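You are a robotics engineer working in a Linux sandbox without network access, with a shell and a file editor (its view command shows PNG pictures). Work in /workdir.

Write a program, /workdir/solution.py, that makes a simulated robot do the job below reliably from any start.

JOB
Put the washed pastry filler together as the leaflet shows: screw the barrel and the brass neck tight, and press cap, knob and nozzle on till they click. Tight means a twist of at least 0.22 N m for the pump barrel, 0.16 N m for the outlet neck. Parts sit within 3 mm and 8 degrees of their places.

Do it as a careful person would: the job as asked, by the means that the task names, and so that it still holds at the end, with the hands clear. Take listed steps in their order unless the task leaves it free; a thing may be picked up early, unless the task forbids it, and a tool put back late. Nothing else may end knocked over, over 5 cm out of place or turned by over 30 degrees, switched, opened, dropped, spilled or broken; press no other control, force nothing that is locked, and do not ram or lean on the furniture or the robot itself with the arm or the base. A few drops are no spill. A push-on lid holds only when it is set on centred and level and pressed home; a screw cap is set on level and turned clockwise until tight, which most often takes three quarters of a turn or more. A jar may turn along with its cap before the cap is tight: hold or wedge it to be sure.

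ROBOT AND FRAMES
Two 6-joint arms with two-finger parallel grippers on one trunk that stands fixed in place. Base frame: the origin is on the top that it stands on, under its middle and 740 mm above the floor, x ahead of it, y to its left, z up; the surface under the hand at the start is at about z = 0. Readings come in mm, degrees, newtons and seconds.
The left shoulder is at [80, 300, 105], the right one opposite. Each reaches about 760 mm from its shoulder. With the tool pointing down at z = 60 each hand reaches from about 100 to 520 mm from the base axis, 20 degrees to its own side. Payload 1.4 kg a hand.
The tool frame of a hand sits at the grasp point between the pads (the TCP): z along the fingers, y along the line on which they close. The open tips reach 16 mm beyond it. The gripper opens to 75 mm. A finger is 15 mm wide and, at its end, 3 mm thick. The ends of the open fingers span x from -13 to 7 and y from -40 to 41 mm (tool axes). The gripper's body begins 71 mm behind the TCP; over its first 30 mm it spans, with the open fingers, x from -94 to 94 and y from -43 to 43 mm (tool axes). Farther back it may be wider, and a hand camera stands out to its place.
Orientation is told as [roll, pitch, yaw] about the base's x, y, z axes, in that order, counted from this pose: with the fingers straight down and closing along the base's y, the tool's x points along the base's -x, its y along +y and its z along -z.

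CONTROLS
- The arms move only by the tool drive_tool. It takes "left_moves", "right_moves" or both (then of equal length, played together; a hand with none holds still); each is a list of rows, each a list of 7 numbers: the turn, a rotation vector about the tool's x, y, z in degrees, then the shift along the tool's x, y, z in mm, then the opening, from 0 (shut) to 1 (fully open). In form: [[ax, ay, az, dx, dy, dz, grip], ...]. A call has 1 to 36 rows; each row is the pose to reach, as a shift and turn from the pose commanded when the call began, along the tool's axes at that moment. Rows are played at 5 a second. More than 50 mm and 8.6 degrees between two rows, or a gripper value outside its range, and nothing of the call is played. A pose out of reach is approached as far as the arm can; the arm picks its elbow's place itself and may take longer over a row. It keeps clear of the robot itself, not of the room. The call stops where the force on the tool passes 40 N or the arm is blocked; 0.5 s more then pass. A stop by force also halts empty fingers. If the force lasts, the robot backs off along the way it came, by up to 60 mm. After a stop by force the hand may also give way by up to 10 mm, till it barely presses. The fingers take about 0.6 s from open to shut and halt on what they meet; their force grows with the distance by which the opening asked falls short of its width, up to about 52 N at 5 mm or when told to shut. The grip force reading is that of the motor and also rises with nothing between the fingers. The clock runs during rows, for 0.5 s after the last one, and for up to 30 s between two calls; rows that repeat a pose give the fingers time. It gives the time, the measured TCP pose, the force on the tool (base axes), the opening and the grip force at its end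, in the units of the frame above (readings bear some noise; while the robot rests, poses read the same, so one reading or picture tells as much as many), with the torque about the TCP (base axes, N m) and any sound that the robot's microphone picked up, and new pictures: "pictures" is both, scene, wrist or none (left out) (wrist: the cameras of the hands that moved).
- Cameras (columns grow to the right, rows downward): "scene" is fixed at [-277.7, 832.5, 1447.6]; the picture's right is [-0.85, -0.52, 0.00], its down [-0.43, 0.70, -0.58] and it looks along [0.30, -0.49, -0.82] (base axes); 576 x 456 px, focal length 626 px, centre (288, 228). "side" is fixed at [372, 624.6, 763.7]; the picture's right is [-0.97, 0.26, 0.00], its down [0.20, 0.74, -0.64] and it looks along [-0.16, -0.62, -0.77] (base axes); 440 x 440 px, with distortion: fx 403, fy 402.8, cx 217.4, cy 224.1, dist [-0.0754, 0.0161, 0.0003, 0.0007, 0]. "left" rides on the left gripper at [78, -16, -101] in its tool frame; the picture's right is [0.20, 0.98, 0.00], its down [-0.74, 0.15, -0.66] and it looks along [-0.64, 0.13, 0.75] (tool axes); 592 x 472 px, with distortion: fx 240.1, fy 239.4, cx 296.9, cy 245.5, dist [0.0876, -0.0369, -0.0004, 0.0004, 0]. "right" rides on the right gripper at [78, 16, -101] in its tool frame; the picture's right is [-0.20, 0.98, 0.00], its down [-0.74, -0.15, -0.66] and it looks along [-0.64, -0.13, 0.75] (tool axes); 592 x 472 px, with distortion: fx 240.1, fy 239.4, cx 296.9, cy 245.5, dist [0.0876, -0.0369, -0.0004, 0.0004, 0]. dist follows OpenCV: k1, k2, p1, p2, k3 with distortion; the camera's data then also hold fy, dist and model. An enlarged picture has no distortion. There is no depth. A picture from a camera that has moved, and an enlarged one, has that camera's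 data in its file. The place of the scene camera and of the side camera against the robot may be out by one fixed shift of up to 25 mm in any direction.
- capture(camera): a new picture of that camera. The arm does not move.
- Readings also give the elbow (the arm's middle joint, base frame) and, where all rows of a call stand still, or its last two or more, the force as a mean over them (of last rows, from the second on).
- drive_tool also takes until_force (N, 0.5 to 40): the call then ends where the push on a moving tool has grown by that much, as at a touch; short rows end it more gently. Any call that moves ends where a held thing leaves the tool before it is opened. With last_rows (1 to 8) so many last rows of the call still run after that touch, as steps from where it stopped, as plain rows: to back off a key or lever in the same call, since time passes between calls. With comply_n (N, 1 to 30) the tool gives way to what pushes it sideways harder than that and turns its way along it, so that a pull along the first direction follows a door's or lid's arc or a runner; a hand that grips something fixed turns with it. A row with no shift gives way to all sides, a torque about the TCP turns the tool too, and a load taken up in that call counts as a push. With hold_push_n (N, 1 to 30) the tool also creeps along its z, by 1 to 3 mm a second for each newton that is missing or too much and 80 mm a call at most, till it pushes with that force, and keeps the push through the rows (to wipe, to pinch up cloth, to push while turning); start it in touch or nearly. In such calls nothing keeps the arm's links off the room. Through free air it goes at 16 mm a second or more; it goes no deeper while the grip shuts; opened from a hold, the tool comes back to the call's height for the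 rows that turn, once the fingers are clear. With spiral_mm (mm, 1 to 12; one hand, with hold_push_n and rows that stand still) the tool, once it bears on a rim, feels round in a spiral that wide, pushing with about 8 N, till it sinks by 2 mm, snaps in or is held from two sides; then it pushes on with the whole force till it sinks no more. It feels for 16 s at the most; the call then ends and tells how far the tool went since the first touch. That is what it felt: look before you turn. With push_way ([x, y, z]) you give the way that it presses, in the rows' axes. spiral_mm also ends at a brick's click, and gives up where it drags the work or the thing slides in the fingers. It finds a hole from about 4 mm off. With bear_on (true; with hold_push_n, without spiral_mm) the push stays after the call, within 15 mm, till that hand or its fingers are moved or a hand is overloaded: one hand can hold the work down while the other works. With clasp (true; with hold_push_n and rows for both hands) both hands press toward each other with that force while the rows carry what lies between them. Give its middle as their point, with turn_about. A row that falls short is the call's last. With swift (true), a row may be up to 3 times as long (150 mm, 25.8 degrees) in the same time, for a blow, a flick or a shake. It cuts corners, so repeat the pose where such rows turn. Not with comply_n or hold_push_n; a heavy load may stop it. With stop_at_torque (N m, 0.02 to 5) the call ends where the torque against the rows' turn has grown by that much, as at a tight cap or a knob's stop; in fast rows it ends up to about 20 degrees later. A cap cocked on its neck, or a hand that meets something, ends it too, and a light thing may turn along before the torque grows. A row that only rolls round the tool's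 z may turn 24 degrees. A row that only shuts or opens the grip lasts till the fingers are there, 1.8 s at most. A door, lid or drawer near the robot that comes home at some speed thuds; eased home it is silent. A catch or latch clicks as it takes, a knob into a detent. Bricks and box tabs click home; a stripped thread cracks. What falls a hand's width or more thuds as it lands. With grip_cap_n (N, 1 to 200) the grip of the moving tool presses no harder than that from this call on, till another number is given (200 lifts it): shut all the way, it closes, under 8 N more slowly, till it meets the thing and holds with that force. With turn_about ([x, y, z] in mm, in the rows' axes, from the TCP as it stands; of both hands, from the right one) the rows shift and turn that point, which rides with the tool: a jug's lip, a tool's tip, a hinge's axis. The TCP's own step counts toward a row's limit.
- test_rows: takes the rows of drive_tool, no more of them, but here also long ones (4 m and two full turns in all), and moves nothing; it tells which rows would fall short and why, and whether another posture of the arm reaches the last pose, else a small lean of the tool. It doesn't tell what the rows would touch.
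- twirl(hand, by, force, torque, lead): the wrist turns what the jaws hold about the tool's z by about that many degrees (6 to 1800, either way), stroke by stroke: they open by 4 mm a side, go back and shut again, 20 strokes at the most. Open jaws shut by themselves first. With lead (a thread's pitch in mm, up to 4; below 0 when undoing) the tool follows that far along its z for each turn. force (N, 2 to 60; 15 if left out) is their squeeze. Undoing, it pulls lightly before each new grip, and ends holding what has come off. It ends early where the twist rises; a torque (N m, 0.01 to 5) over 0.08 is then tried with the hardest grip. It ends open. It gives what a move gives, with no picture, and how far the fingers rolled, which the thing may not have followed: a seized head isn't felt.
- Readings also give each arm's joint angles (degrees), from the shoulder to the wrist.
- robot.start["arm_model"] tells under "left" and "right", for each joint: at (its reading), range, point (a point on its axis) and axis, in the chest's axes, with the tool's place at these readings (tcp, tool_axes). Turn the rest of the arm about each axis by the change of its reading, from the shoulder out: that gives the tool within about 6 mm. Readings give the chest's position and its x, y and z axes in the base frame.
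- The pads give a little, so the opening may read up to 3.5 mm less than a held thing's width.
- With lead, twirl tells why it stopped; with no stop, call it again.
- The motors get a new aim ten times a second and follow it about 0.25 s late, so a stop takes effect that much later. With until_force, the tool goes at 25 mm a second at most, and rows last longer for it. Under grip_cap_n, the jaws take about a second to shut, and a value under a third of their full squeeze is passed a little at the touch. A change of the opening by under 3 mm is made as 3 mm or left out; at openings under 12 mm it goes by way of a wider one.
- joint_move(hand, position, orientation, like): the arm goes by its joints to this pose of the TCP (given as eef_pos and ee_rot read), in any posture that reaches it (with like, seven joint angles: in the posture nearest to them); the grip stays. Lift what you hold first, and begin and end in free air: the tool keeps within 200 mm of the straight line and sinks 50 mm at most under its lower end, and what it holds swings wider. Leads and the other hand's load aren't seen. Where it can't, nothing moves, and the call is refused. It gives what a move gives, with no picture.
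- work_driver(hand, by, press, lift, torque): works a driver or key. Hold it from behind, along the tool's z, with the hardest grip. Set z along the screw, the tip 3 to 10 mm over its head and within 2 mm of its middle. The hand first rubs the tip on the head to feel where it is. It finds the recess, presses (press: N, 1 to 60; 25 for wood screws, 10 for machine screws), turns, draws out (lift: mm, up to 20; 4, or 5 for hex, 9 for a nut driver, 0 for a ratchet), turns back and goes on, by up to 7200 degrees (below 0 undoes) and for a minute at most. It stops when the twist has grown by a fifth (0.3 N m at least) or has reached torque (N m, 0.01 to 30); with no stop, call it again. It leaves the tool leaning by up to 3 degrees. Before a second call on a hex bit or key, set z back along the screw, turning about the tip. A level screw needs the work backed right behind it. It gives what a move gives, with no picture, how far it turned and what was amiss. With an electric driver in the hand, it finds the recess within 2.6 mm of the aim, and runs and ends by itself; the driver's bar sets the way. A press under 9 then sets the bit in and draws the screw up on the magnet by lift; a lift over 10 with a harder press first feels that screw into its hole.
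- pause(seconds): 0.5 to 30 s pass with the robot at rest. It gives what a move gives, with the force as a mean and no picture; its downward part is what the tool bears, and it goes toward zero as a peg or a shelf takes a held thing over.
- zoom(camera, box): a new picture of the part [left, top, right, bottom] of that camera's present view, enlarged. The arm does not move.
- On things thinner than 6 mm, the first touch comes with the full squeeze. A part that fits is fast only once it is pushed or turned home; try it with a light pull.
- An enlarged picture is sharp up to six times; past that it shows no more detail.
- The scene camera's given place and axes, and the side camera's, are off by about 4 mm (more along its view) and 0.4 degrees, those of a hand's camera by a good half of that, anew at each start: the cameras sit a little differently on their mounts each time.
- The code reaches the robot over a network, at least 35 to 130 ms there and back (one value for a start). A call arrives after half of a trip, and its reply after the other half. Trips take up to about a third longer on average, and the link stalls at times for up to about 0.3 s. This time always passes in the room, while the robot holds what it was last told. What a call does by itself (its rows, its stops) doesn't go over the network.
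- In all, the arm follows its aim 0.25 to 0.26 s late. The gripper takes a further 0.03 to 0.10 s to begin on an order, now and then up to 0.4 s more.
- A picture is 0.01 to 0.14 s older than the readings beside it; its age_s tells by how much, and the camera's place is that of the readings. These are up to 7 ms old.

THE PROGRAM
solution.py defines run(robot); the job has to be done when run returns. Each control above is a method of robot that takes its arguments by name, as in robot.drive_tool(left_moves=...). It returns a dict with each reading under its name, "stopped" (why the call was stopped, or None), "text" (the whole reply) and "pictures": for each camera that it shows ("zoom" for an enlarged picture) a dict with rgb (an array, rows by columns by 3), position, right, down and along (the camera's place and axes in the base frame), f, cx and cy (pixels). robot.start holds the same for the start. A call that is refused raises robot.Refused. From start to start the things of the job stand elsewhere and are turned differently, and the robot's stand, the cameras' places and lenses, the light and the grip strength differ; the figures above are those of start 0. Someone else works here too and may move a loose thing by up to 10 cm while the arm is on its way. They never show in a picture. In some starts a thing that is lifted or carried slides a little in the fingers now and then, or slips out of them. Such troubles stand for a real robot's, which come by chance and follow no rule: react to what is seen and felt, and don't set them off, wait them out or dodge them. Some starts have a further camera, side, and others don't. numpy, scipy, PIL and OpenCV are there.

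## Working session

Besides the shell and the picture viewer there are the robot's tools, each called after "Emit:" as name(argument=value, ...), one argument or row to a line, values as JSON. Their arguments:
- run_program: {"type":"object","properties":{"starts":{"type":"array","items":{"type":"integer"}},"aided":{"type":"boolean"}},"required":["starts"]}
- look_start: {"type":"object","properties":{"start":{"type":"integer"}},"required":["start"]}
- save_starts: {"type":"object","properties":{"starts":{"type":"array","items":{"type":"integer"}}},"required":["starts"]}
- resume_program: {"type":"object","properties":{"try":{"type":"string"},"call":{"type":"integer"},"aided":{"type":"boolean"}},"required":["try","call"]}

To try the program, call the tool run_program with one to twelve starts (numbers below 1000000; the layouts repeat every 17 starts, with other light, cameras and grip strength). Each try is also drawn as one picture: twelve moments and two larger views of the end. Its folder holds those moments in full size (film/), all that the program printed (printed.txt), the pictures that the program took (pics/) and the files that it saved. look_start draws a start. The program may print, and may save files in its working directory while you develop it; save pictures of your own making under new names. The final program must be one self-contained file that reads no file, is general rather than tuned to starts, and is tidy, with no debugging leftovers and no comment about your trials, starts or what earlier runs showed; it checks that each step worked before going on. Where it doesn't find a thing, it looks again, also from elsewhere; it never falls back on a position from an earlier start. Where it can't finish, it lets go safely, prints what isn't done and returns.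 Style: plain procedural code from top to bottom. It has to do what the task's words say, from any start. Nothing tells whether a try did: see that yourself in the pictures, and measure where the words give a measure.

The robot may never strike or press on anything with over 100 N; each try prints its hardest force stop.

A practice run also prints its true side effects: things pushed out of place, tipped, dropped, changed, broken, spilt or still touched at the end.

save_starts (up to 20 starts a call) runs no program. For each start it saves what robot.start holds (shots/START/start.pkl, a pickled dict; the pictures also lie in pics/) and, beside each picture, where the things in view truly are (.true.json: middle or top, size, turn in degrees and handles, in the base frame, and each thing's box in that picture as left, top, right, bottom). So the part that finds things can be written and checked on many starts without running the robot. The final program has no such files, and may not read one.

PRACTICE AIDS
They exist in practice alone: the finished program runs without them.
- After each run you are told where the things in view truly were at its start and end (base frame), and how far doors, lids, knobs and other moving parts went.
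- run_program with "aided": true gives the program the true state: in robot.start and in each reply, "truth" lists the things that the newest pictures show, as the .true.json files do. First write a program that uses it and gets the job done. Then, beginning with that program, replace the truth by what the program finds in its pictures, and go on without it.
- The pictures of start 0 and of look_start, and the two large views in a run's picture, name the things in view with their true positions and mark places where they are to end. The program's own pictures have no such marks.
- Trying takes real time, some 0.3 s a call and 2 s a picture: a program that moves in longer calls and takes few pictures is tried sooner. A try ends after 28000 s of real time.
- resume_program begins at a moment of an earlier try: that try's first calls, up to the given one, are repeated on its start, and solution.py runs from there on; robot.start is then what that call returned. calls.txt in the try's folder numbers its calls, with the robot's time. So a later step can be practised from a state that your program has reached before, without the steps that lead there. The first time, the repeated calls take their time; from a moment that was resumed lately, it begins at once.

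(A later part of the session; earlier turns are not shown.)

```bash
cd /workdir; ls; wc -l solution.py src/*.py; cat dev/lg.sh; cat dev/replay.py
```

```text
build.py
dev
exp
pics
runs
shots
solution.py
src
src_bak2
src_bak3
src_bak4
src_bak5
src_bak6
src_bak7
src_bak8
src_bak9
start0
  2262 solution.py
    95 src/a_head.py
   234 src/b_shapes.py
   239 src/c_arm.py
   431 src/d_see.py
   169 src/e_room.py
   123 src/f_move.py
   241 src/g_survey.py
   278 src/h_plan.py
   154 src/i_handle.py
   346 src/j_fit.py
  4572 total
#!/bin/bash
# lg.sh RUN FROM TO [all]
awk -F'[][|]' -v a=$2 -v b=$3 '$2>=a && $2<=b' /workdir/runs/$1/log.txt | if [ -z "$4" ]; then grep -v "  reach\|slid?"; else cat; fi | sed 's/|[0-9]*\]/]/; s/  */ /g' | cut -c1-150
"""replay.py RUN [file]: plays a run's tape through a program and reports the first call that differs."""
import sys,pickle,cv2,numpy as np,importlib.util,os,time
cv2.setNumThreads(1)
f=open('/workdir/runs/%s/tape.pkl'%sys.argv[1],'rb')
def nxt():
    k,a,r=pickle.load(f); r['pictures']={n:dict(p,rgb=cv2.imdecode(p['rgb'],1)) for n,p in r['pictures'].items()}; return k,a,r
class Differs(BaseException): pass
class R:
    Refused=type('Refused',(Exception,),{}); start=nxt()[2]; n=0; worst=0
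    def __getattr__(s,k):
        def g(**a):
            k0,a0,r=nxt(); R.n+=1
            if k!=k0 or a.keys()!=a0.keys(): raise Differs((R.n,k,k0,list(a),list(a0)))
            for key in a:
                if isinstance(a[key],str): d=0 if a[key]==a0[key] else 9
                else: d=np.abs(np.subtract(a[key],a0[key])).max() if np.shape(a[key])==np.shape(a0[key]) else 9
                R.worst=max(R.worst,d)
                if d>0.05: raise Differs((R.n,k,key,d,np.shape(a[key]),np.shape(a0[key])))
            return r
        return g
spec=importlib.util.spec_from_file_location('sol',sys.argv[2] if len(sys.argv)>2 else '/workdir/solution.py'); m=importlib.util.module_from_spec(spec); spec.loader.exec_module(m)
os.makedirs('/tmp/rp',exist_ok=True); os.chdir('/tmp/rp'); t=time.time()
try: m.run(R()); print(sys.argv[1],'same',R.n,'calls, worst',R.worst,'%.0f s'%(time.time()-t))
except Differs as e: print(sys.argv[1],'DIFFERS',e,'worst',R.worst)
```

```bash
cd /workdir; sed -n 1,620p solution.py
```

```text
"""Assembles the pastry filler with two arms, guided by the hand cameras.

The program knows the shapes of the parts and lays their edges on those in the pictures. From these fits a Kalman
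filter keeps track of where the things are, and of how far the soft arms are from where they are read. In the
leaflet's order each part is taken, set down for a better grip if need be, put into its seat, made fast and checked.

Lengths are in mm, angles in degrees, and poses (T, G) are 4 x 4 matrices; q holds the six joint angles of an arm and
w all that is known. The z axis of a part runs from the end that goes in first to the end that is on top once fitted.
"""
from contextlib import suppress
from itertools import islice, product, takewhile
from types import SimpleNamespace as Bag

import cv2
import numpy as np
from scipy.sparse.csgraph import dijkstra
from scipy.spatial import ConvexHull
from scipy.spatial.transform import Rotation

HANDS = ('left', 'right')
UP = np.array([0.0, 0.0, 1.0])


# ---------------------------------------------------------------- poses

def pose(rot=np.eye(3), at=(0, 0, 0)):
    rot, at = np.asarray(rot, float), np.asarray(at, float)
    out = np.zeros(np.broadcast_shapes(rot.shape[:-2], at.shape[:-1]) + (4, 4))
    out[..., :3, :3], out[..., :3, 3], out[..., 3, 3] = rot, at, 1
    return out


def shift(x, y, z):
    return pose(at=np.stack(np.broadcast_arrays(x, y, z), -1))


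def turn(axis, angle):
    """A turn about the x, y or z axis (0, 1, 2)."""
    angle = np.radians(angle)
    i, j = (axis + 1) % 3, (axis + 2) % 3
    out = np.zeros(np.shape(angle) + (4, 4)) + np.eye(4)
    out[..., i, i] = out[..., j, j] = np.cos(angle)
    out[..., j, i], out[..., i, j] = np.sin(angle), -np.sin(angle)
    return out


def inverse(T):
    rot = np.swapaxes(T[..., :3, :3], -1, -2)
    return pose(rot, -(rot @ T[..., :3, 3:])[..., 0])


def carry(T, points):
    """Points that are given in the frame T, told in the frame in which T is given."""
    origin = T[:3, 3] if T.ndim == 2 else T[..., None, :3, 3]
    return np.asarray(points, float) @ np.swapaxes(T[..., :3, :3], -1, -2) + origin


def screw(step):
    """The pose for a step: a shift and a rotation vector."""
    return pose(cv2.Rodrigues(np.radians(np.array(step[3:], float)))[0], step[:3])


def unscrew(T):
    return np.r_[T[:3, 3], Rotation.from_matrix(T[:3, :3]).as_rotvec(degrees=True)]


def adjoint(T):
    """Carries a small step from the frame T to the frame in which T is given."""
    rot = T[:3, :3]
    return np.block([[rot, np.cross(T[:3, 3], rot.T).T * np.pi / 180], [0 * rot, rot]])


def flat(T):
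    """The pose laid flat on the table."""
    return shift(T[0, 3], T[1, 3], 0) @ turn(2, np.degrees(np.arctan2(T[1, 0], T[0, 0])))


def length(v):
    return np.sqrt((np.asarray(v) ** 2).sum(-1))


def unit(v):
    return v / (length(v)[..., None] + 1e-12)


def angle_between(a, b):
    return np.degrees(np.arccos(np.clip((unit(a) * unit(b)).sum(-1), -1, 1)))


def grid_round(xy, level, cell, count):
    """A level grid of points, so many cells to each side of xy."""
    steps = np.arange(-count, count + 1) * cell
    return np.stack(np.broadcast_arrays(xy[0] + steps[:, None], xy[1] + steps, level), -1)


# ---------------------------------------------------------------- shapes

def lathe_of(outline, at):
    """A body of revolution from its closed outline of radius and height, with a map of the distance from that."""
    corners = np.array(outline, float)
    sides = np.roll(corners, -1, 0) - corners
    low = np.array([0, corners[:, 1].min() - 30])
    grid = np.stack(np.mgrid[:2 * corners[:, 0].max() + 61, :2 * np.ptp(corners[:, 1]) + 121], -1) / 2 + low
    along = np.clip(((grid[:, :, None] - corners) * sides).sum(-1) / (sides * sides).sum(-1), 0, 1)
    field = length(grid[:, :, None] - corners - along[..., None] * sides).min(-1)
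    cells = np.int32(np.round(2 * (corners - low)))[:, ::-1].copy()
    inside = cv2.fillPoly(np.zeros(field.shape, np.uint8), [cells], 1)
    return Bag(corners=corners, sides=sides, normals=unit(sides[:, ::-1] * [1, -1]), at=np.array([*at, 0.0]),
               low=low, field=np.where(inside, -field, field))


def solid_of(corners):
    """A convex body: the planes of its faces, and its edges with the normals on both sides."""
    corners = np.array(corners, float)
    hull = ConvexHull(corners)
    normals = hull.equations[:, :3]
    edges = [[*corners[np.intersect1d(face, hull.simplices[j])], normals[i], normals[j]]
             for i, face in enumerate(hull.simplices) for j in hull.neighbors[i]
             if j > i and normals[i] @ normals[j] < 0.9995]
    return Bag(corners=corners, planes=np.unique(hull.equations.round(5), axis=0), edges=np.array(edges))


def shape(lathes=(), solids=(), holes=(), blur=0.2):
    """A shape of bodies of revolution (outline, (x, y)) and convex bodies, with holes (x, y, z of the rim, radius).

    Blur tells how closely its outline shows in a picture."""
    lathes, solids = [lathe_of(*lathe) for lathe in lathes], [solid_of(solid) for solid in solids]
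    cloud = [lathe.at + (r * np.cos(a), r * np.sin(a), z)
             for lathe in lathes for r, z in lathe.corners for a in np.arange(12) * np.pi / 6]
    cloud = np.array(cloud + [corner for solid in solids for corner in solid.corners])
    low, high = cloud.min(0), cloud.max(0)
    middle = (low + high) / 2
    return Bag(lathes=lathes, solids=solids, holes=holes, blur=blur, low=low, high=high, middle=middle,
               size=length(cloud - middle).max(), cloud=cloud, skin=cloud[ConvexHull(cloud).vertices])


def turned(outline, **more):
    return shape([(outline, (0, 0))], **more)


def block(x, y, low, high, corner=0.0):
    """The corners of a block that spans x and y to either side, rounded by the radius corner."""
    arc = np.radians([0, 30, 60, 90] if corner else [0])
    return [(i * (x - corner + corner * np.cos(a)), j * (y - corner + corner * np.sin(a)), z)
            for i in (-1, 1) for j in (-1, 1) for a in arc for z in (low, high)]


def holder(x, y, inner, outer, top):
    return [(inner, 12), (outer, 12), (outer, top), (inner, top)], (x, y)


def pedestal(x, y, radius):
    return np.add(block(radius, radius, 12, 20, radius - 0.1), (x, y, 0))


# Where the three holes lie along the filler's base.
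IN, PUMP, OUT = -78, 12, 84
# The room that is kept for the leaflet and the wall: how far their middle and face are behind the base.
LEAFLET, WALL = 255, 406
BARREL_HOLDER = (-50, 70)
SHAPES = {
    'base': shape(solids=[block(121.7, 59.7, 2.3, 13.7), block(110, 30, 14, 50)],
                  holes=[(IN, 0, 50, 12.5), (PUMP, 0, 50, 20.5), (OUT, 0, 50, 12.5)]),
    'hopper board': shape(
        [holder(-35, -85, 12.6, 15.6, 17), holder(-45, -15, 35, 38, 15), holder(35, 70, 12.5, 18.2, 23)],
        [block(99.6, 124.6, 2.4, 11.7, 12), pedestal(20, -85, 6), pedestal(70, -85, 6), pedestal(60, -25, 16)]),
    'pump board': shape(
        [holder(*BARREL_HOLDER, 20.8, 24, 19), holder(30, 70, 15, 18.2, 19), holder(-60, -10, 12.6, 15.8, 19),
         holder(5, -10, 0, 7, 21), holder(-65, -85, 0, 4, 21), holder(-5, -85, 0, 18.5, 16),
         holder(60, -80, 0, 10, 15)],
        [block(104.6, 119.6, 2.4, 11.7, 12)]),
    'leaflet': shape(solids=[[(x, y, z) for x in (-211, 211) for y, z in ((-94.5, 2), (96, 2), (52, 265))]]),
    'stand': shape(
        [([(0, 0), (56, 0), (56, 50), (42, 50), (42, 500), (0, 500)], (0, 0)),
         holder(60, 300, 0, 46, 85), holder(60, -300, 0, 46, 85)],
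        [np.add(block(40, 107, 0, 12), (60, y, 0)) for y in (-300, 300)]),
    'ball': turned([(7.2 * np.sin(a), 8 - 7.2 * np.cos(a)) for a in np.linspace(0, np.pi, 13)], blur=0.7),
    'cage': turned([(9, 0), (12, 0), (12, 16), (9, 16)], solids=[block(6.5, 2, 16, 46)]),
    'gasket': turned([(11.4, 0), (19.5, 0), (19.5, 5), (11.4, 5)]),
    'barrel': turned([(15, 0), (19.1, 0), (20.1, 1), (20.1, 74), (19.1, 75), (16.2, 75), (15, 73.8)]),
    'neck': turned([(4.7, 0), (11.8, 0), (11.8, 11), (16, 11), (16, 33), (8, 33), (8, 44), (6.9, 45), (4.7, 45)]),
    'piston': turned([(0, 0), (14.4, 0), (14.4, 12.5), (4.95, 12.5), (4.95, 112.8), (3.4, 114.4), (0, 114.4)]),
    'cap': turned([(20.3, 0), (24.5, 0), (24.5, 16), (5.6, 16), (5.6, 10), (20.3, 10)]),
    'knob': turned([(5.2, 0), (11, 0), (16, 6), (16, 20), (11, 25), (0, 25), (0, 14), (5.2, 14)]),
    'nozzle': turned([(8.1, 0), (11.5, 0), (11.5, 20), (4.1, 55), (2, 55), (4, 13), (8.1, 13)]),
    'collar': turned([(12, 0), (27, 0), (27, 13), (24, 13), (24, 4), (12, 4)]),
    'hopper': turned([(9, 0), (11.2, 0), (11.2, 11), (19, 11), (19, 18), (37.9, 44), (37.9, 88), (34.6, 88),
                      (34.6, 44), (9, 18)]),
    'cover': turned([(0, 0), (33.5, 0), (33.5, 5.8), (40.7, 5.8), (40.7, 10), (9, 10), (9, 29.5), (0, 29.5)]),
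}
# For each kind of thing, in the order in which they are looked for: its colour and the tilts at which it can rest.
LOOKS = {
    'base': ('grey', [0]),
    'hopper board': ('blue', [0]),
    'pump board': ('blue', [0]),
    'leaflet': ('grey', [0]),
    'stand': ('grey', [0]),
    'collar': ('yellow', [0, 25, 155, 180]),
    'gasket': ('red', [0]),
    'knob': ('red', [0, 54, 90, 126, 180]),
    'cage': ('green', [0, 98]),
    'neck': ('yellow', [0, 90]),
    'cover': ('grey', [0, 148]),
    'hopper': ('steel', [0, 52, 90, 180]),
    'cap': ('black', [0, 18, 180]),
    'barrel': ('steel', [0, 90]),
    'nozzle': ('white', [0, 101]),
    'piston': ('grey', [0, 93]),
    'ball': ('grey', [0]),
}
NAMES = [*LOOKS, 'ball 2']
BOARDS = ('hopper board', 'pump board')
GROUNDS = ('base', *BOARDS)
FIXTURES = (*GROUNDS, 'leaflet', 'stand')


def beyond_faces(solid, points):
    """How far each point lies outside the plane of each face."""
    return points @ solid.planes[:, :3].T + solid.planes[:, 3]


def distance_to(body, points):
    """The distance of points from a shape, in its frame; below 0 inside."""
    out = np.full(len(points), 99.0)
    for lathe in body.lathes:
        radius = np.hypot(points[:, 0] - lathe.at[0], points[:, 1] - lathe.at[1])
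        cell = 2 * np.c_[radius, points[:, 2] - lathe.low[1]]
        known = np.clip(cell + 0.5, 0, np.array(lathe.field.shape) - 1).astype(int)
        out = np.minimum(out, lathe.field[known[:, 0], known[:, 1]] + np.maximum(length(cell - known) - 1, 0) / 2)
    for solid in body.solids:
        out = np.minimum(out, beyond_faces(solid, points).max(1))
    return out


def meets_lathe(lathe, starts, rays, far):
    """Which rays meet a body of revolution before they have gone so far. Each side of its outline is a cone."""
    (r0, z0), (dr, dz) = lathe.corners.T, lathe.sides.T
    dz = np.where(np.abs(dz) < 1e-3, 1e-3, dz)
    A, B, C = [(u[:, :2] * v[:, :2]).sum(1)[:, None] for u, v in ((rays, rays), (starts, rays), (starts, starts))]
    a, b = dz * r0 + dr * (starts[:, 2:] - z0), dr * rays[:, 2:]
    square, linear, constant = dz * dz * A - b * b, dz * dz * B - a * b, dz * dz * C - a * a
    root = np.sqrt(linear * linear - square * constant)
    hit = np.zeros(len(starts), bool)
    for t in ((root - linear) / square, (-root - linear) / square):
        r, z = np.sqrt(A * t * t + 2 * B * t + C) - r0, starts[:, 2:] + t * rays[:, 2:] - z0
        along = (r * dr + z * dz) / (dr * dr + dz * dz)
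        on_side = (along >= 0) & (along <= 1) & (np.abs(r - along * dr) + np.abs(z - along * dz) < 0.05)
        hit |= (on_side & (t > 0.05) & (t < far)).any(1)
    return hit


def hidden_by(body, points, eye):
    """Which points the shape hides from the eye, all in its frame."""
    far = length(eye - points)[:, None]
    rays = (eye - points) / far
    hit = np.zeros(len(points), bool)
    with np.errstate(all='ignore'):
        for lathe in body.lathes:
            level = lathe.corners[:, 1].mean()
            near = length(np.cross(lathe.at + UP * level - points, rays)) < length(lathe.corners - [0, level]).max()
            hit[near] |= meets_lathe(lathe, points[near] - lathe.at, rays[near], far[near])
        for solid in body.solids:
            slope = rays @ solid.planes[:, :3].T
            t = -beyond_faces(solid, points) / slope
            enters, leaves = np.where(slope < 0, t, 0).max(1), np.where(slope >= 0, t, np.inf).min(1)
            hit |= np.maximum(enters, 0.05) < np.minimum(leaves, far[:, 0])
        for x, y, z, r in body.holes:
            mouth = points + rays * ((z - points[:, 2]) / rays[:, 2])[:, None]
            hit &= (length(mouth[:, :2] - (x, y)) > r) | (length(points[:, :2] - (x, y)) > r + 1) | (points[:, 2] > z)
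    return hit


def ring_points(centre, radius, step):
    """Points on a level circle, their tangents and their outward directions."""
    a = np.linspace(0, 2 * np.pi, max(16, int(2 * np.pi * radius / step)), endpoint=False)
    outward = np.c_[np.cos(a), np.sin(a), 0 * a]
    return centre + radius * outward, outward[:, [1, 0, 2]] * [-1, 1, 1], outward


def line_edge(a, b, outward, contour, step):
    count = max(1, round(length(b - a) / step))
    ones, along = np.ones((count, 1)), (np.arange(count)[:, None] + 0.5) / count
    return a + along * (b - a), ones * unit(b - a), ones * outward, np.full(count, contour)


def lathe_edges(lathe, eye, step):
    """The rims and the flanks of a body of revolution that are turned to the eye."""
    out, centred = [], not lathe.at.any()
    x, y, height = eye - lathe.at
    for i, (r, z) in enumerate(lathe.corners):
        before, after = lathe.normals[i - 1], lathe.normals[i]
        if r > 0.1:
            points, tangents, outward = ring_points(lathe.at + z * UP, r, step)
            n0, n1 = before[0] * outward + before[1] * UP, after[0] * outward + after[1] * UP
            faces0, faces1 = ((eye - points) * n0).sum(1) > 0, ((eye - points) * n1).sum(1) > 0
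            ok = (faces0 != faces1) | (faces0 & (before @ after < 0.85))
            out.append((points[ok], tangents[ok], (n0 + n1)[ok], (faces0 != faces1)[ok] & centred))
        if after[0] > 0.05:
            grazing = (after[0] * r - after[1] * (height - z)) / (after[0] * np.hypot(x, y) + 1e-9)
            for sign in (-1, 1) if abs(grazing) < 1 else ():
                a = np.arctan2(y, x) + sign * np.arccos(grazing)
                outward = np.array([np.cos(a), np.sin(a), 0])
                start = lathe.at + r * outward + z * UP
                end = start + lathe.sides[i, 0] * outward + lathe.sides[i, 1] * UP
                out.append(line_edge(start, end, after[0] * outward + after[1] * UP, centred, step))
    return out


def edges_of(body, eye, step):
    """Points on the edges that the eye sees, their tangents and outward directions, and which lie on a contour."""
    out = [edge for lathe in body.lathes for edge in lathe_edges(lathe, eye, step)]
    for solid in body.solids:
        for a, b, n0, n1 in solid.edges:
            faces0, faces1 = (eye - a) @ n0 > 0, (eye - a) @ n1 > 0
            if faces0 != faces1 or (faces0 and n0 @ n1 < 0.8):
                out.append(line_edge(a, b, n0 + n1, faces0 != faces1, step))
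    for x, y, z, r in body.holes:
        points, tangents, outward = ring_points(np.array([x, y, z]), r, step)
        out.append((points, tangents, UP - outward, np.ones(len(points), bool)))
    points, tangents, outward, contour = [np.concatenate(column) for column in zip(*out)]
    outward = unit(outward)
    ok = ~hidden_by(body, points + 0.2 * outward, eye)
    return points[ok], tangents[ok], outward[ok], contour[ok]


def upside_down(body, T):
    return T @ pose(at=body.middle) @ turn(1, 180) @ pose(at=-body.middle)


# ---------------------------------------------------------------- the arms

# The six joints: their limits, axes (which one and which way round), readings at zero, and the links before them.
LOW = np.array([-140, -88, 2, -88, -88, -118.0])
HIGH = np.array([140, 118, 175, 88, 88, 118.0])
JOINT_AXES = ((2, 1), (1, 1), (1, 1), (1, 1), (0, -1), (2, -1))
JOINT_ZERO = np.array([0, 0, 90, 90, 0, 0.0])
LINKS = (shift(0, 0, 0), shift(20, 0, 41), shift(0, 0, 264), shift(245, 0, 60), shift(0, 0, -74), shift(0, 0, 0))
FLANGE = pose(np.diag([-1, 1, -1]), (-44, 0, -166.3))
# The weights that bend an arm: after which joint, how many kg, and where.
MASSES = ((1, 1.0, (0, 0, 132)), (2, 0.6, (0, 0, 0)), (2, 0.8, (122, 0, 30)),
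          (3, 0.8, (0, 0, -37)), (5, 0.7, (0, 0, -76)))
# Degrees by which each joint trails its aim, is loose, and yields to one N m.
LAG = np.array([0.2, 0.25, 0.3, 0.55, 0.6, 0.85])
BACKLASH = np.array([0.11, 0.03, 0, 0.03, 0.1, 0.1])
GIVE = np.array([0.18, 0.14, 0.17, 1.4, 1.5, 6.0])

# The unknowns of an arm, six of each: the joints' offsets, the poses of its foot and of its camera's mount, the joints'
# sag for each N m, their play, which changes with every move, and errors that hold only near one posture.
OFFSET, FOOT, MOUNT, SAG, PLAY, LOCAL = (slice(first, first + 6) for first in range(0, 36, 6))
SPREAD = np.array([1, 1, 2.5, 2.5, 2, 2.5,
                   8, 5, 4, 0.5, 0.5, 0.3,
                   2.5, 2.5, 2.5, 0.3, 0.3, 0.3,
                   0.01, 0.08, 0.4, 0.5, 0.5, 0.1,
                   0.11, 0.04, 0.04, 0.06, 0.1, 0.1,
                   0.1, 0.12, 0.15, 0.25, 0.2, 0.2])
USUAL_SAG = (0, 0, 0.3, 0.5, 0.3, 0)


def chain(q):
    """The frames of the six joints and of the tool, from the arm's foot."""
    frames, T = [], np.eye(4)
    for i, (axis, sign) in enumerate(JOINT_AXES):
        T = T @ LINKS[i] @ turn(axis, sign * (q[..., i] - JOINT_ZERO[i]))
        frames.append(T)
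    return frames + [T @ FLANGE]


def unchain(T):
    """The joint angles that put the tool at T, seen from the arm's foot; not a number where that is too far."""
    T = T @ inverse(FLANGE)
    swing = np.degrees(np.arctan2(T[..., 1, 3], T[..., 0, 3]))
    wrist = turn(2, -swing) @ T
    pitch = np.arctan2(wrist[..., 0, 2], wrist[..., 2, 2])
    out, up = wrist[..., 0, 3] + 74 * np.sin(pitch) - 20, wrist[..., 2, 3] + 74 * np.cos(pitch) - 41
    upper, fore, crook = 264, np.hypot(245, 60), np.degrees(np.arctan2(60, 245))
    with np.errstate(invalid='ignore'):
        bend = np.arccos((out ** 2 + up ** 2 - upper ** 2 - fore ** 2) / (2 * upper * fore))
    shoulder = np.degrees(np.arctan2(out, up) - np.arctan2(fore * np.sin(bend), upper + fore * np.cos(bend)))
    elbow = np.degrees(bend) + crook
    yaw = np.degrees(np.arcsin(np.clip(wrist[..., 1, 2], -1, 1)))
    roll = -np.degrees(np.arctan2(wrist[..., 1, 0], wrist[..., 1, 1]))
    return np.stack([swing, shoulder, elbow, np.degrees(pitch) + 180 - shoulder - elbow, yaw, roll], -1)


def weight_torques(q):
    """What the arm's own weight puts on each joint, in N m."""
    frames = chain(q)
    out = np.zeros(q.shape)
    for link, mass, at in MASSES:
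        centre = frames[link][..., :3, :3] @ np.array(at, float) + frames[link][..., :3, 3]
        for i, (axis, sign) in enumerate(JOINT_AXES[:link + 1]):
            lever, about = centre - frames[i][..., :3, 3], sign * frames[i][..., :3, axis]
            out[..., i] += 0.00981 * mass * (lever[..., 0] * about[..., 1] - lever[..., 1] * about[..., 0])
    return out


def joint_errors(w, arm, q):
    x = w.x[arm.slots]
    return x[OFFSET] + x[SAG] * weight_torques(q) + x[PLAY] - BACKLASH * arm.way + x[LOCAL]


def foot_pose(w, arm):
    return arm.foot @ screw(w.x[arm.slots][FOOT])


def mount_pose(w, arm):
    return arm.mount @ screw(w.x[arm.slots][MOUNT])


def tool_pose(w, arm, q=None):
    """Where the tool truly is when the joints read q."""
    q = arm.q if q is None else q
    return foot_pose(w, arm) @ chain(q + joint_errors(w, arm, q))[-1]


def camera_pose(w, arm):
    return tool_pose(w, arm) @ mount_pose(w, arm)


def joints_for(w, arm, T):
    """What the joints have to read for the tool to be truly at T."""
    true = unchain(inverse(foot_pose(w, arm)) @ T)
    return true - joint_errors(w, arm, true - joint_errors(w, arm, true))


def joint_room(q):
    """The degrees left before the nearest joint limit or the stretched elbow."""
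    room = np.minimum(q - LOW, HIGH - q).min(-1)
    return np.nan_to_num(np.minimum(room, (q[..., 2] - 24) / 2), nan=-99)


def other_arm(w, arm):
    return w.arms['right' if arm.name == 'left' else 'left']


def nearest_arm(w, point):
    return min(w.arms.values(), key=lambda arm: length(arm.foot[:2, 3] - point[:2]))


# ---------------------------------------------------------------- what is known

def read(w, reply):
    """Takes in the readings of a reply. What was learnt about the old posture fades with the distance from it."""
    w.clicks += any(word in str(reply.get('heard')) for word in ('snap', 'click'))
    for arm in w.arms.values():
        rot = Rotation.from_euler('xyz', reply[arm.name + '_ee_rot'], degrees=True).as_matrix() @ FLANGE[:3, :3]
        q = unchain(inverse(arm.foot) @ pose(rot, reply[arm.name + '_eef_pos']))
        if arm.q is not None and length(q - arm.q) > 0.12:
            keep = np.exp(-np.r_[0.2 + np.abs(q - arm.q) / 0.25, np.full(6, length(q - arm.q) / 80)])
            slots = arm.slots[PLAY.start:]
            w.x[slots] *= keep
            w.P[slots] *= keep[:, None]
            w.P[:, slots] *= keep
            w.P[slots, slots] += (1 - keep ** 2) * SPREAD[PLAY.start:] ** 2
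        arm.q, arm.gap = q, reply[arm.name + '_finger_gap']
        arm.force = np.array(reply.get(arm.name + '_mean force', reply[arm.name + '_force']))
    return reply


def lens_of(shot):
    return Bag(focal=np.array([shot['f'], shot.get('fy', shot['f'])]), centre=np.array([shot['cx'], shot['cy']]),
               bend=shot.get('dist', (0, 0)), size=np.array(shot['rgb'].shape[1::-1]))


def new_world(robot):
    """What is known at first. w.x holds the unknowns of both arms and a step for each thing, w.P their covariance."""
    spreads = np.r_[SPREAD, SPREAD, np.zeros(6 * len(NAMES))]
    w = Bag(robot=robot, arms={}, things={}, clicks=0, base_missed=0, x=0 * spreads, P=np.diag(spreads ** 2))
    for i, name in enumerate(NAMES):
        kind = name.rstrip(' 2')
        w.things[name] = Bag(name=name, kind=kind, body=SHAPES[kind], colour=LOOKS[kind][0],
                             slots=np.arange(6) + 72 + 6 * i, T=None, holder=None, fitted=False, fast=False,
                             tried=[], not_at=[], seen_from=[])
    w.base, w.things['stand'].T = w.things['base'], np.eye(4)
    for i, name in enumerate(HANDS):
        foot = pose(at=np.add(robot.start['arm_model'][name]['point'][0], robot.start['chest position']))
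        w.arms[name] = Bag(name=name, foot=foot, slots=np.arange(36) + 36 * i, q=None, way=np.zeros(6),
                           lead=np.zeros(6), grip=1.0, load=None, cast=0)
    read(w, robot.start)
    for arm in w.arms.values():
        shot = robot.start['pictures'][arm.name]
        camera = pose(np.c_[shot['right'], shot['down'], shot['along']], shot['position'])
        arm.mount = screw(unscrew(inverse(arm.foot @ chain(arm.q)[-1]) @ camera))
        arm.lens, arm.aim = lens_of(shot), arm.q
        w.x[arm.slots[SAG]] = USUAL_SAG
    return w


def place_of(w, thing):
    """The pose of a thing in the world. Its own T is told from the hand that holds it, or from the base once fitted."""
    if thing.holder:
        return tool_pose(w, thing.holder) @ thing.T
    return w.base.T @ thing.T if thing.fitted else thing.T


def middle_of(w, thing):
    return carry(place_of(w, thing), thing.body.middle)


def placed(w):
    """The things whose poses are known."""
    return [thing for thing in w.things.values() if thing.T is not None and not (thing.fitted and w.base.T is None)]


def standing(w):
    """The things whose poses are known and that are not in a hand."""
    return [thing for thing in placed(w) if not thing.holder]


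def spread_about(frame, spread):
    """The covariance of a pose that is unsure by so much along and about the axes of a frame on it."""
    return adjoint(frame) @ np.diag(np.square(np.array(spread, float))) @ adjoint(frame).T


def about_middle(body, spread):
    return spread_about(pose(at=body.middle), spread)


def about_pads(T, spread):
    """The same for a thing that is held at T, along and about the tool's axes at the pads."""
    return spread_about(inverse(T) @ shift(0, 0, 8), spread)


def unsettle(w, thing, spread):
    """Adds doubt to the pose of a thing."""
    doubt = about_pads(thing.T, spread) if thing.holder else about_middle(thing.body, spread)
    w.P[np.ix_(thing.slots, thing.slots)] += doubt


def put(w, thing, T, spread=(0,) * 6, holder=None, fitted=False):
    """Believes a thing to be at T, apart from all that was known before. With None for T, forgets it."""
    thing.T, thing.holder, thing.fitted = T, holder, fitted
    w.P[thing.slots] = w.P[:, thing.slots] = 0
    unsettle(w, thing, spread)


def allow_bending(w, arm, degrees=0.25):
    """Allows for the arm's bending under a load that has changed."""
    w.P[arm.slots[LOCAL], arm.slots[LOCAL]] += degrees ** 2


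def forget_play(w, arm, degrees=0):
    """Forgets where the joints are within their play, and takes that to be at least so wide."""
    slots = arm.slots[PLAY]
    w.x[slots] = w.P[slots] = w.P[:, slots] = 0
    w.P[slots, slots] = np.maximum(SPREAD[PLAY], degrees) ** 2


def ground_at(w, xy):
    """The height of the table, or of the board or base that stands on it."""
    heights = np.array([0, 12, 14, 20, 50.0])
    points = np.c_[np.tile(xy[:2], (len(heights), 1)), heights - 1]
    inside = [beyond_faces(solid, carry(inverse(ground.T), points)).max(1) < 0
              for ground in placed(w) if ground.name in GROUNDS for solid in ground.body.solids]
    return (heights * np.any(inside, 0)).max()


def at_rest(w, body, xy, rot=np.eye(4)):
    """The pose of a shape that is turned by rot and rests on the ground with its middle at xy."""
    T = rot @ pose(at=-body.middle)
    return shift(xy[0], xy[1], ground_at(w, xy) - carry(T, body.cloud)[:, 2].min()) @ T


def before_wall(w, points):
    """How far points are in front of the wall."""
    return WALL - (points - w.base.T[:3, 3]) @ w.base.T[:3, 1]


# ---------------------------------------------------------------- seeing

def finger_pair(sections):
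    """Both fingers' shapes between two sections: how far along the tool, how far back it reaches, and how thick."""
    corners = [(x, y, z) for z, back, thick in sections for x in (back, 7) for y in (0, thick)]
    return [shape(solids=[np.multiply(corners, (1, side, 1))]) for side in (1, -1)]


FINGERS = finger_pair([(16, -4.4, 2.8), (-12, -29, 7.4)])
ROOTS = finger_pair([(-12, -29, 7.4), (-50, -73, 24), (-60, -98, 24)])
PALM = shape(solids=[[(x, y, z) for x in (-100, 14) for y in (-64, 64) for z in (-54, -140)]])
# The middle and the spread of log(red / green) and log(blue / green), and the range of the brightness.
COLOURS = {
    'grey': ((0, -0.02), (0.18, 0.27), (-20, 200)),
    'steel': ((0, -0.02), (0.18, 0.27), (-20, 200)),
    'white': ((0.02, -0.06), (0.15, 0.22), (33, 200)),
    'black': ((0.02, -0.04), (0.18, 0.24), (-20, 54)),
    'dark': ((0.15, -0.15), (0.5, 0.5), (-20, 60)),
    'blue': ((-0.38, 0.34), (0.22, 0.22), (-20, 200)),
    'red': ((1.15, -0.2), (0.55, 0.5), (-20, 200)),
    'green': ((-0.7, -0.65), (0.65, 0.55), (-20, 200)),
    'yellow': ((0.3, -1.6), (0.35, 0.95), (-20, 200)),
}
BOARD_BLUE = (-0.34, 0.31)


def picture(w, arm, box=None):
    """A picture from the arm's camera: the whole view, or a box of it enlarged. The boards give the colour cast."""
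    if box is None:
        shot = w.robot.capture(camera=arm.name)['pictures'][arm.name]
    else:
        shot = w.robot.zoom(camera=arm.name, box=[int(side) for side in box])['pictures']['zoom']
    rgb = cv2.GaussianBlur(shot['rgb'].astype(np.float32) / 255, (0, 0), 0.7)
    levels = np.log(rgb + 0.02)
    chroma = levels[..., ::2] - levels[..., 1:2]
    off_blue = chroma[::4, ::4].reshape(-1, 2) - BOARD_BLUE
    board = length(off_blue) < 0.25
    if board.mean() > 0.03:
        arm.cast = np.median(off_blue[board], 0).astype(np.float32)
    return Bag(arm=arm, q=arm.q, gap=arm.gap, lens=lens_of(shot), pose=camera_pose(w, arm), colour=None,
               lab=cv2.cvtColor(rgb, cv2.COLOR_RGB2Lab), chroma=(chroma - arm.cast).astype(np.float16))


def project(lens, points):
    """The pixels of points in the camera's frame, and which of them are in the picture."""
    slopes = points[..., :2] / np.maximum(points[..., 2:], 1)
    square = np.minimum((slopes ** 2).sum(-1, keepdims=True), 2.6)
    pixels = lens.centre + lens.focal * slopes * (1 + square * (lens.bend[0] + square * lens.bend[1]))
    return pixels, (points[..., 2] > 20) & (pixels > 3).all(-1) & (pixels < lens.size - 3).all(-1)


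def sample(image, pixels):
```

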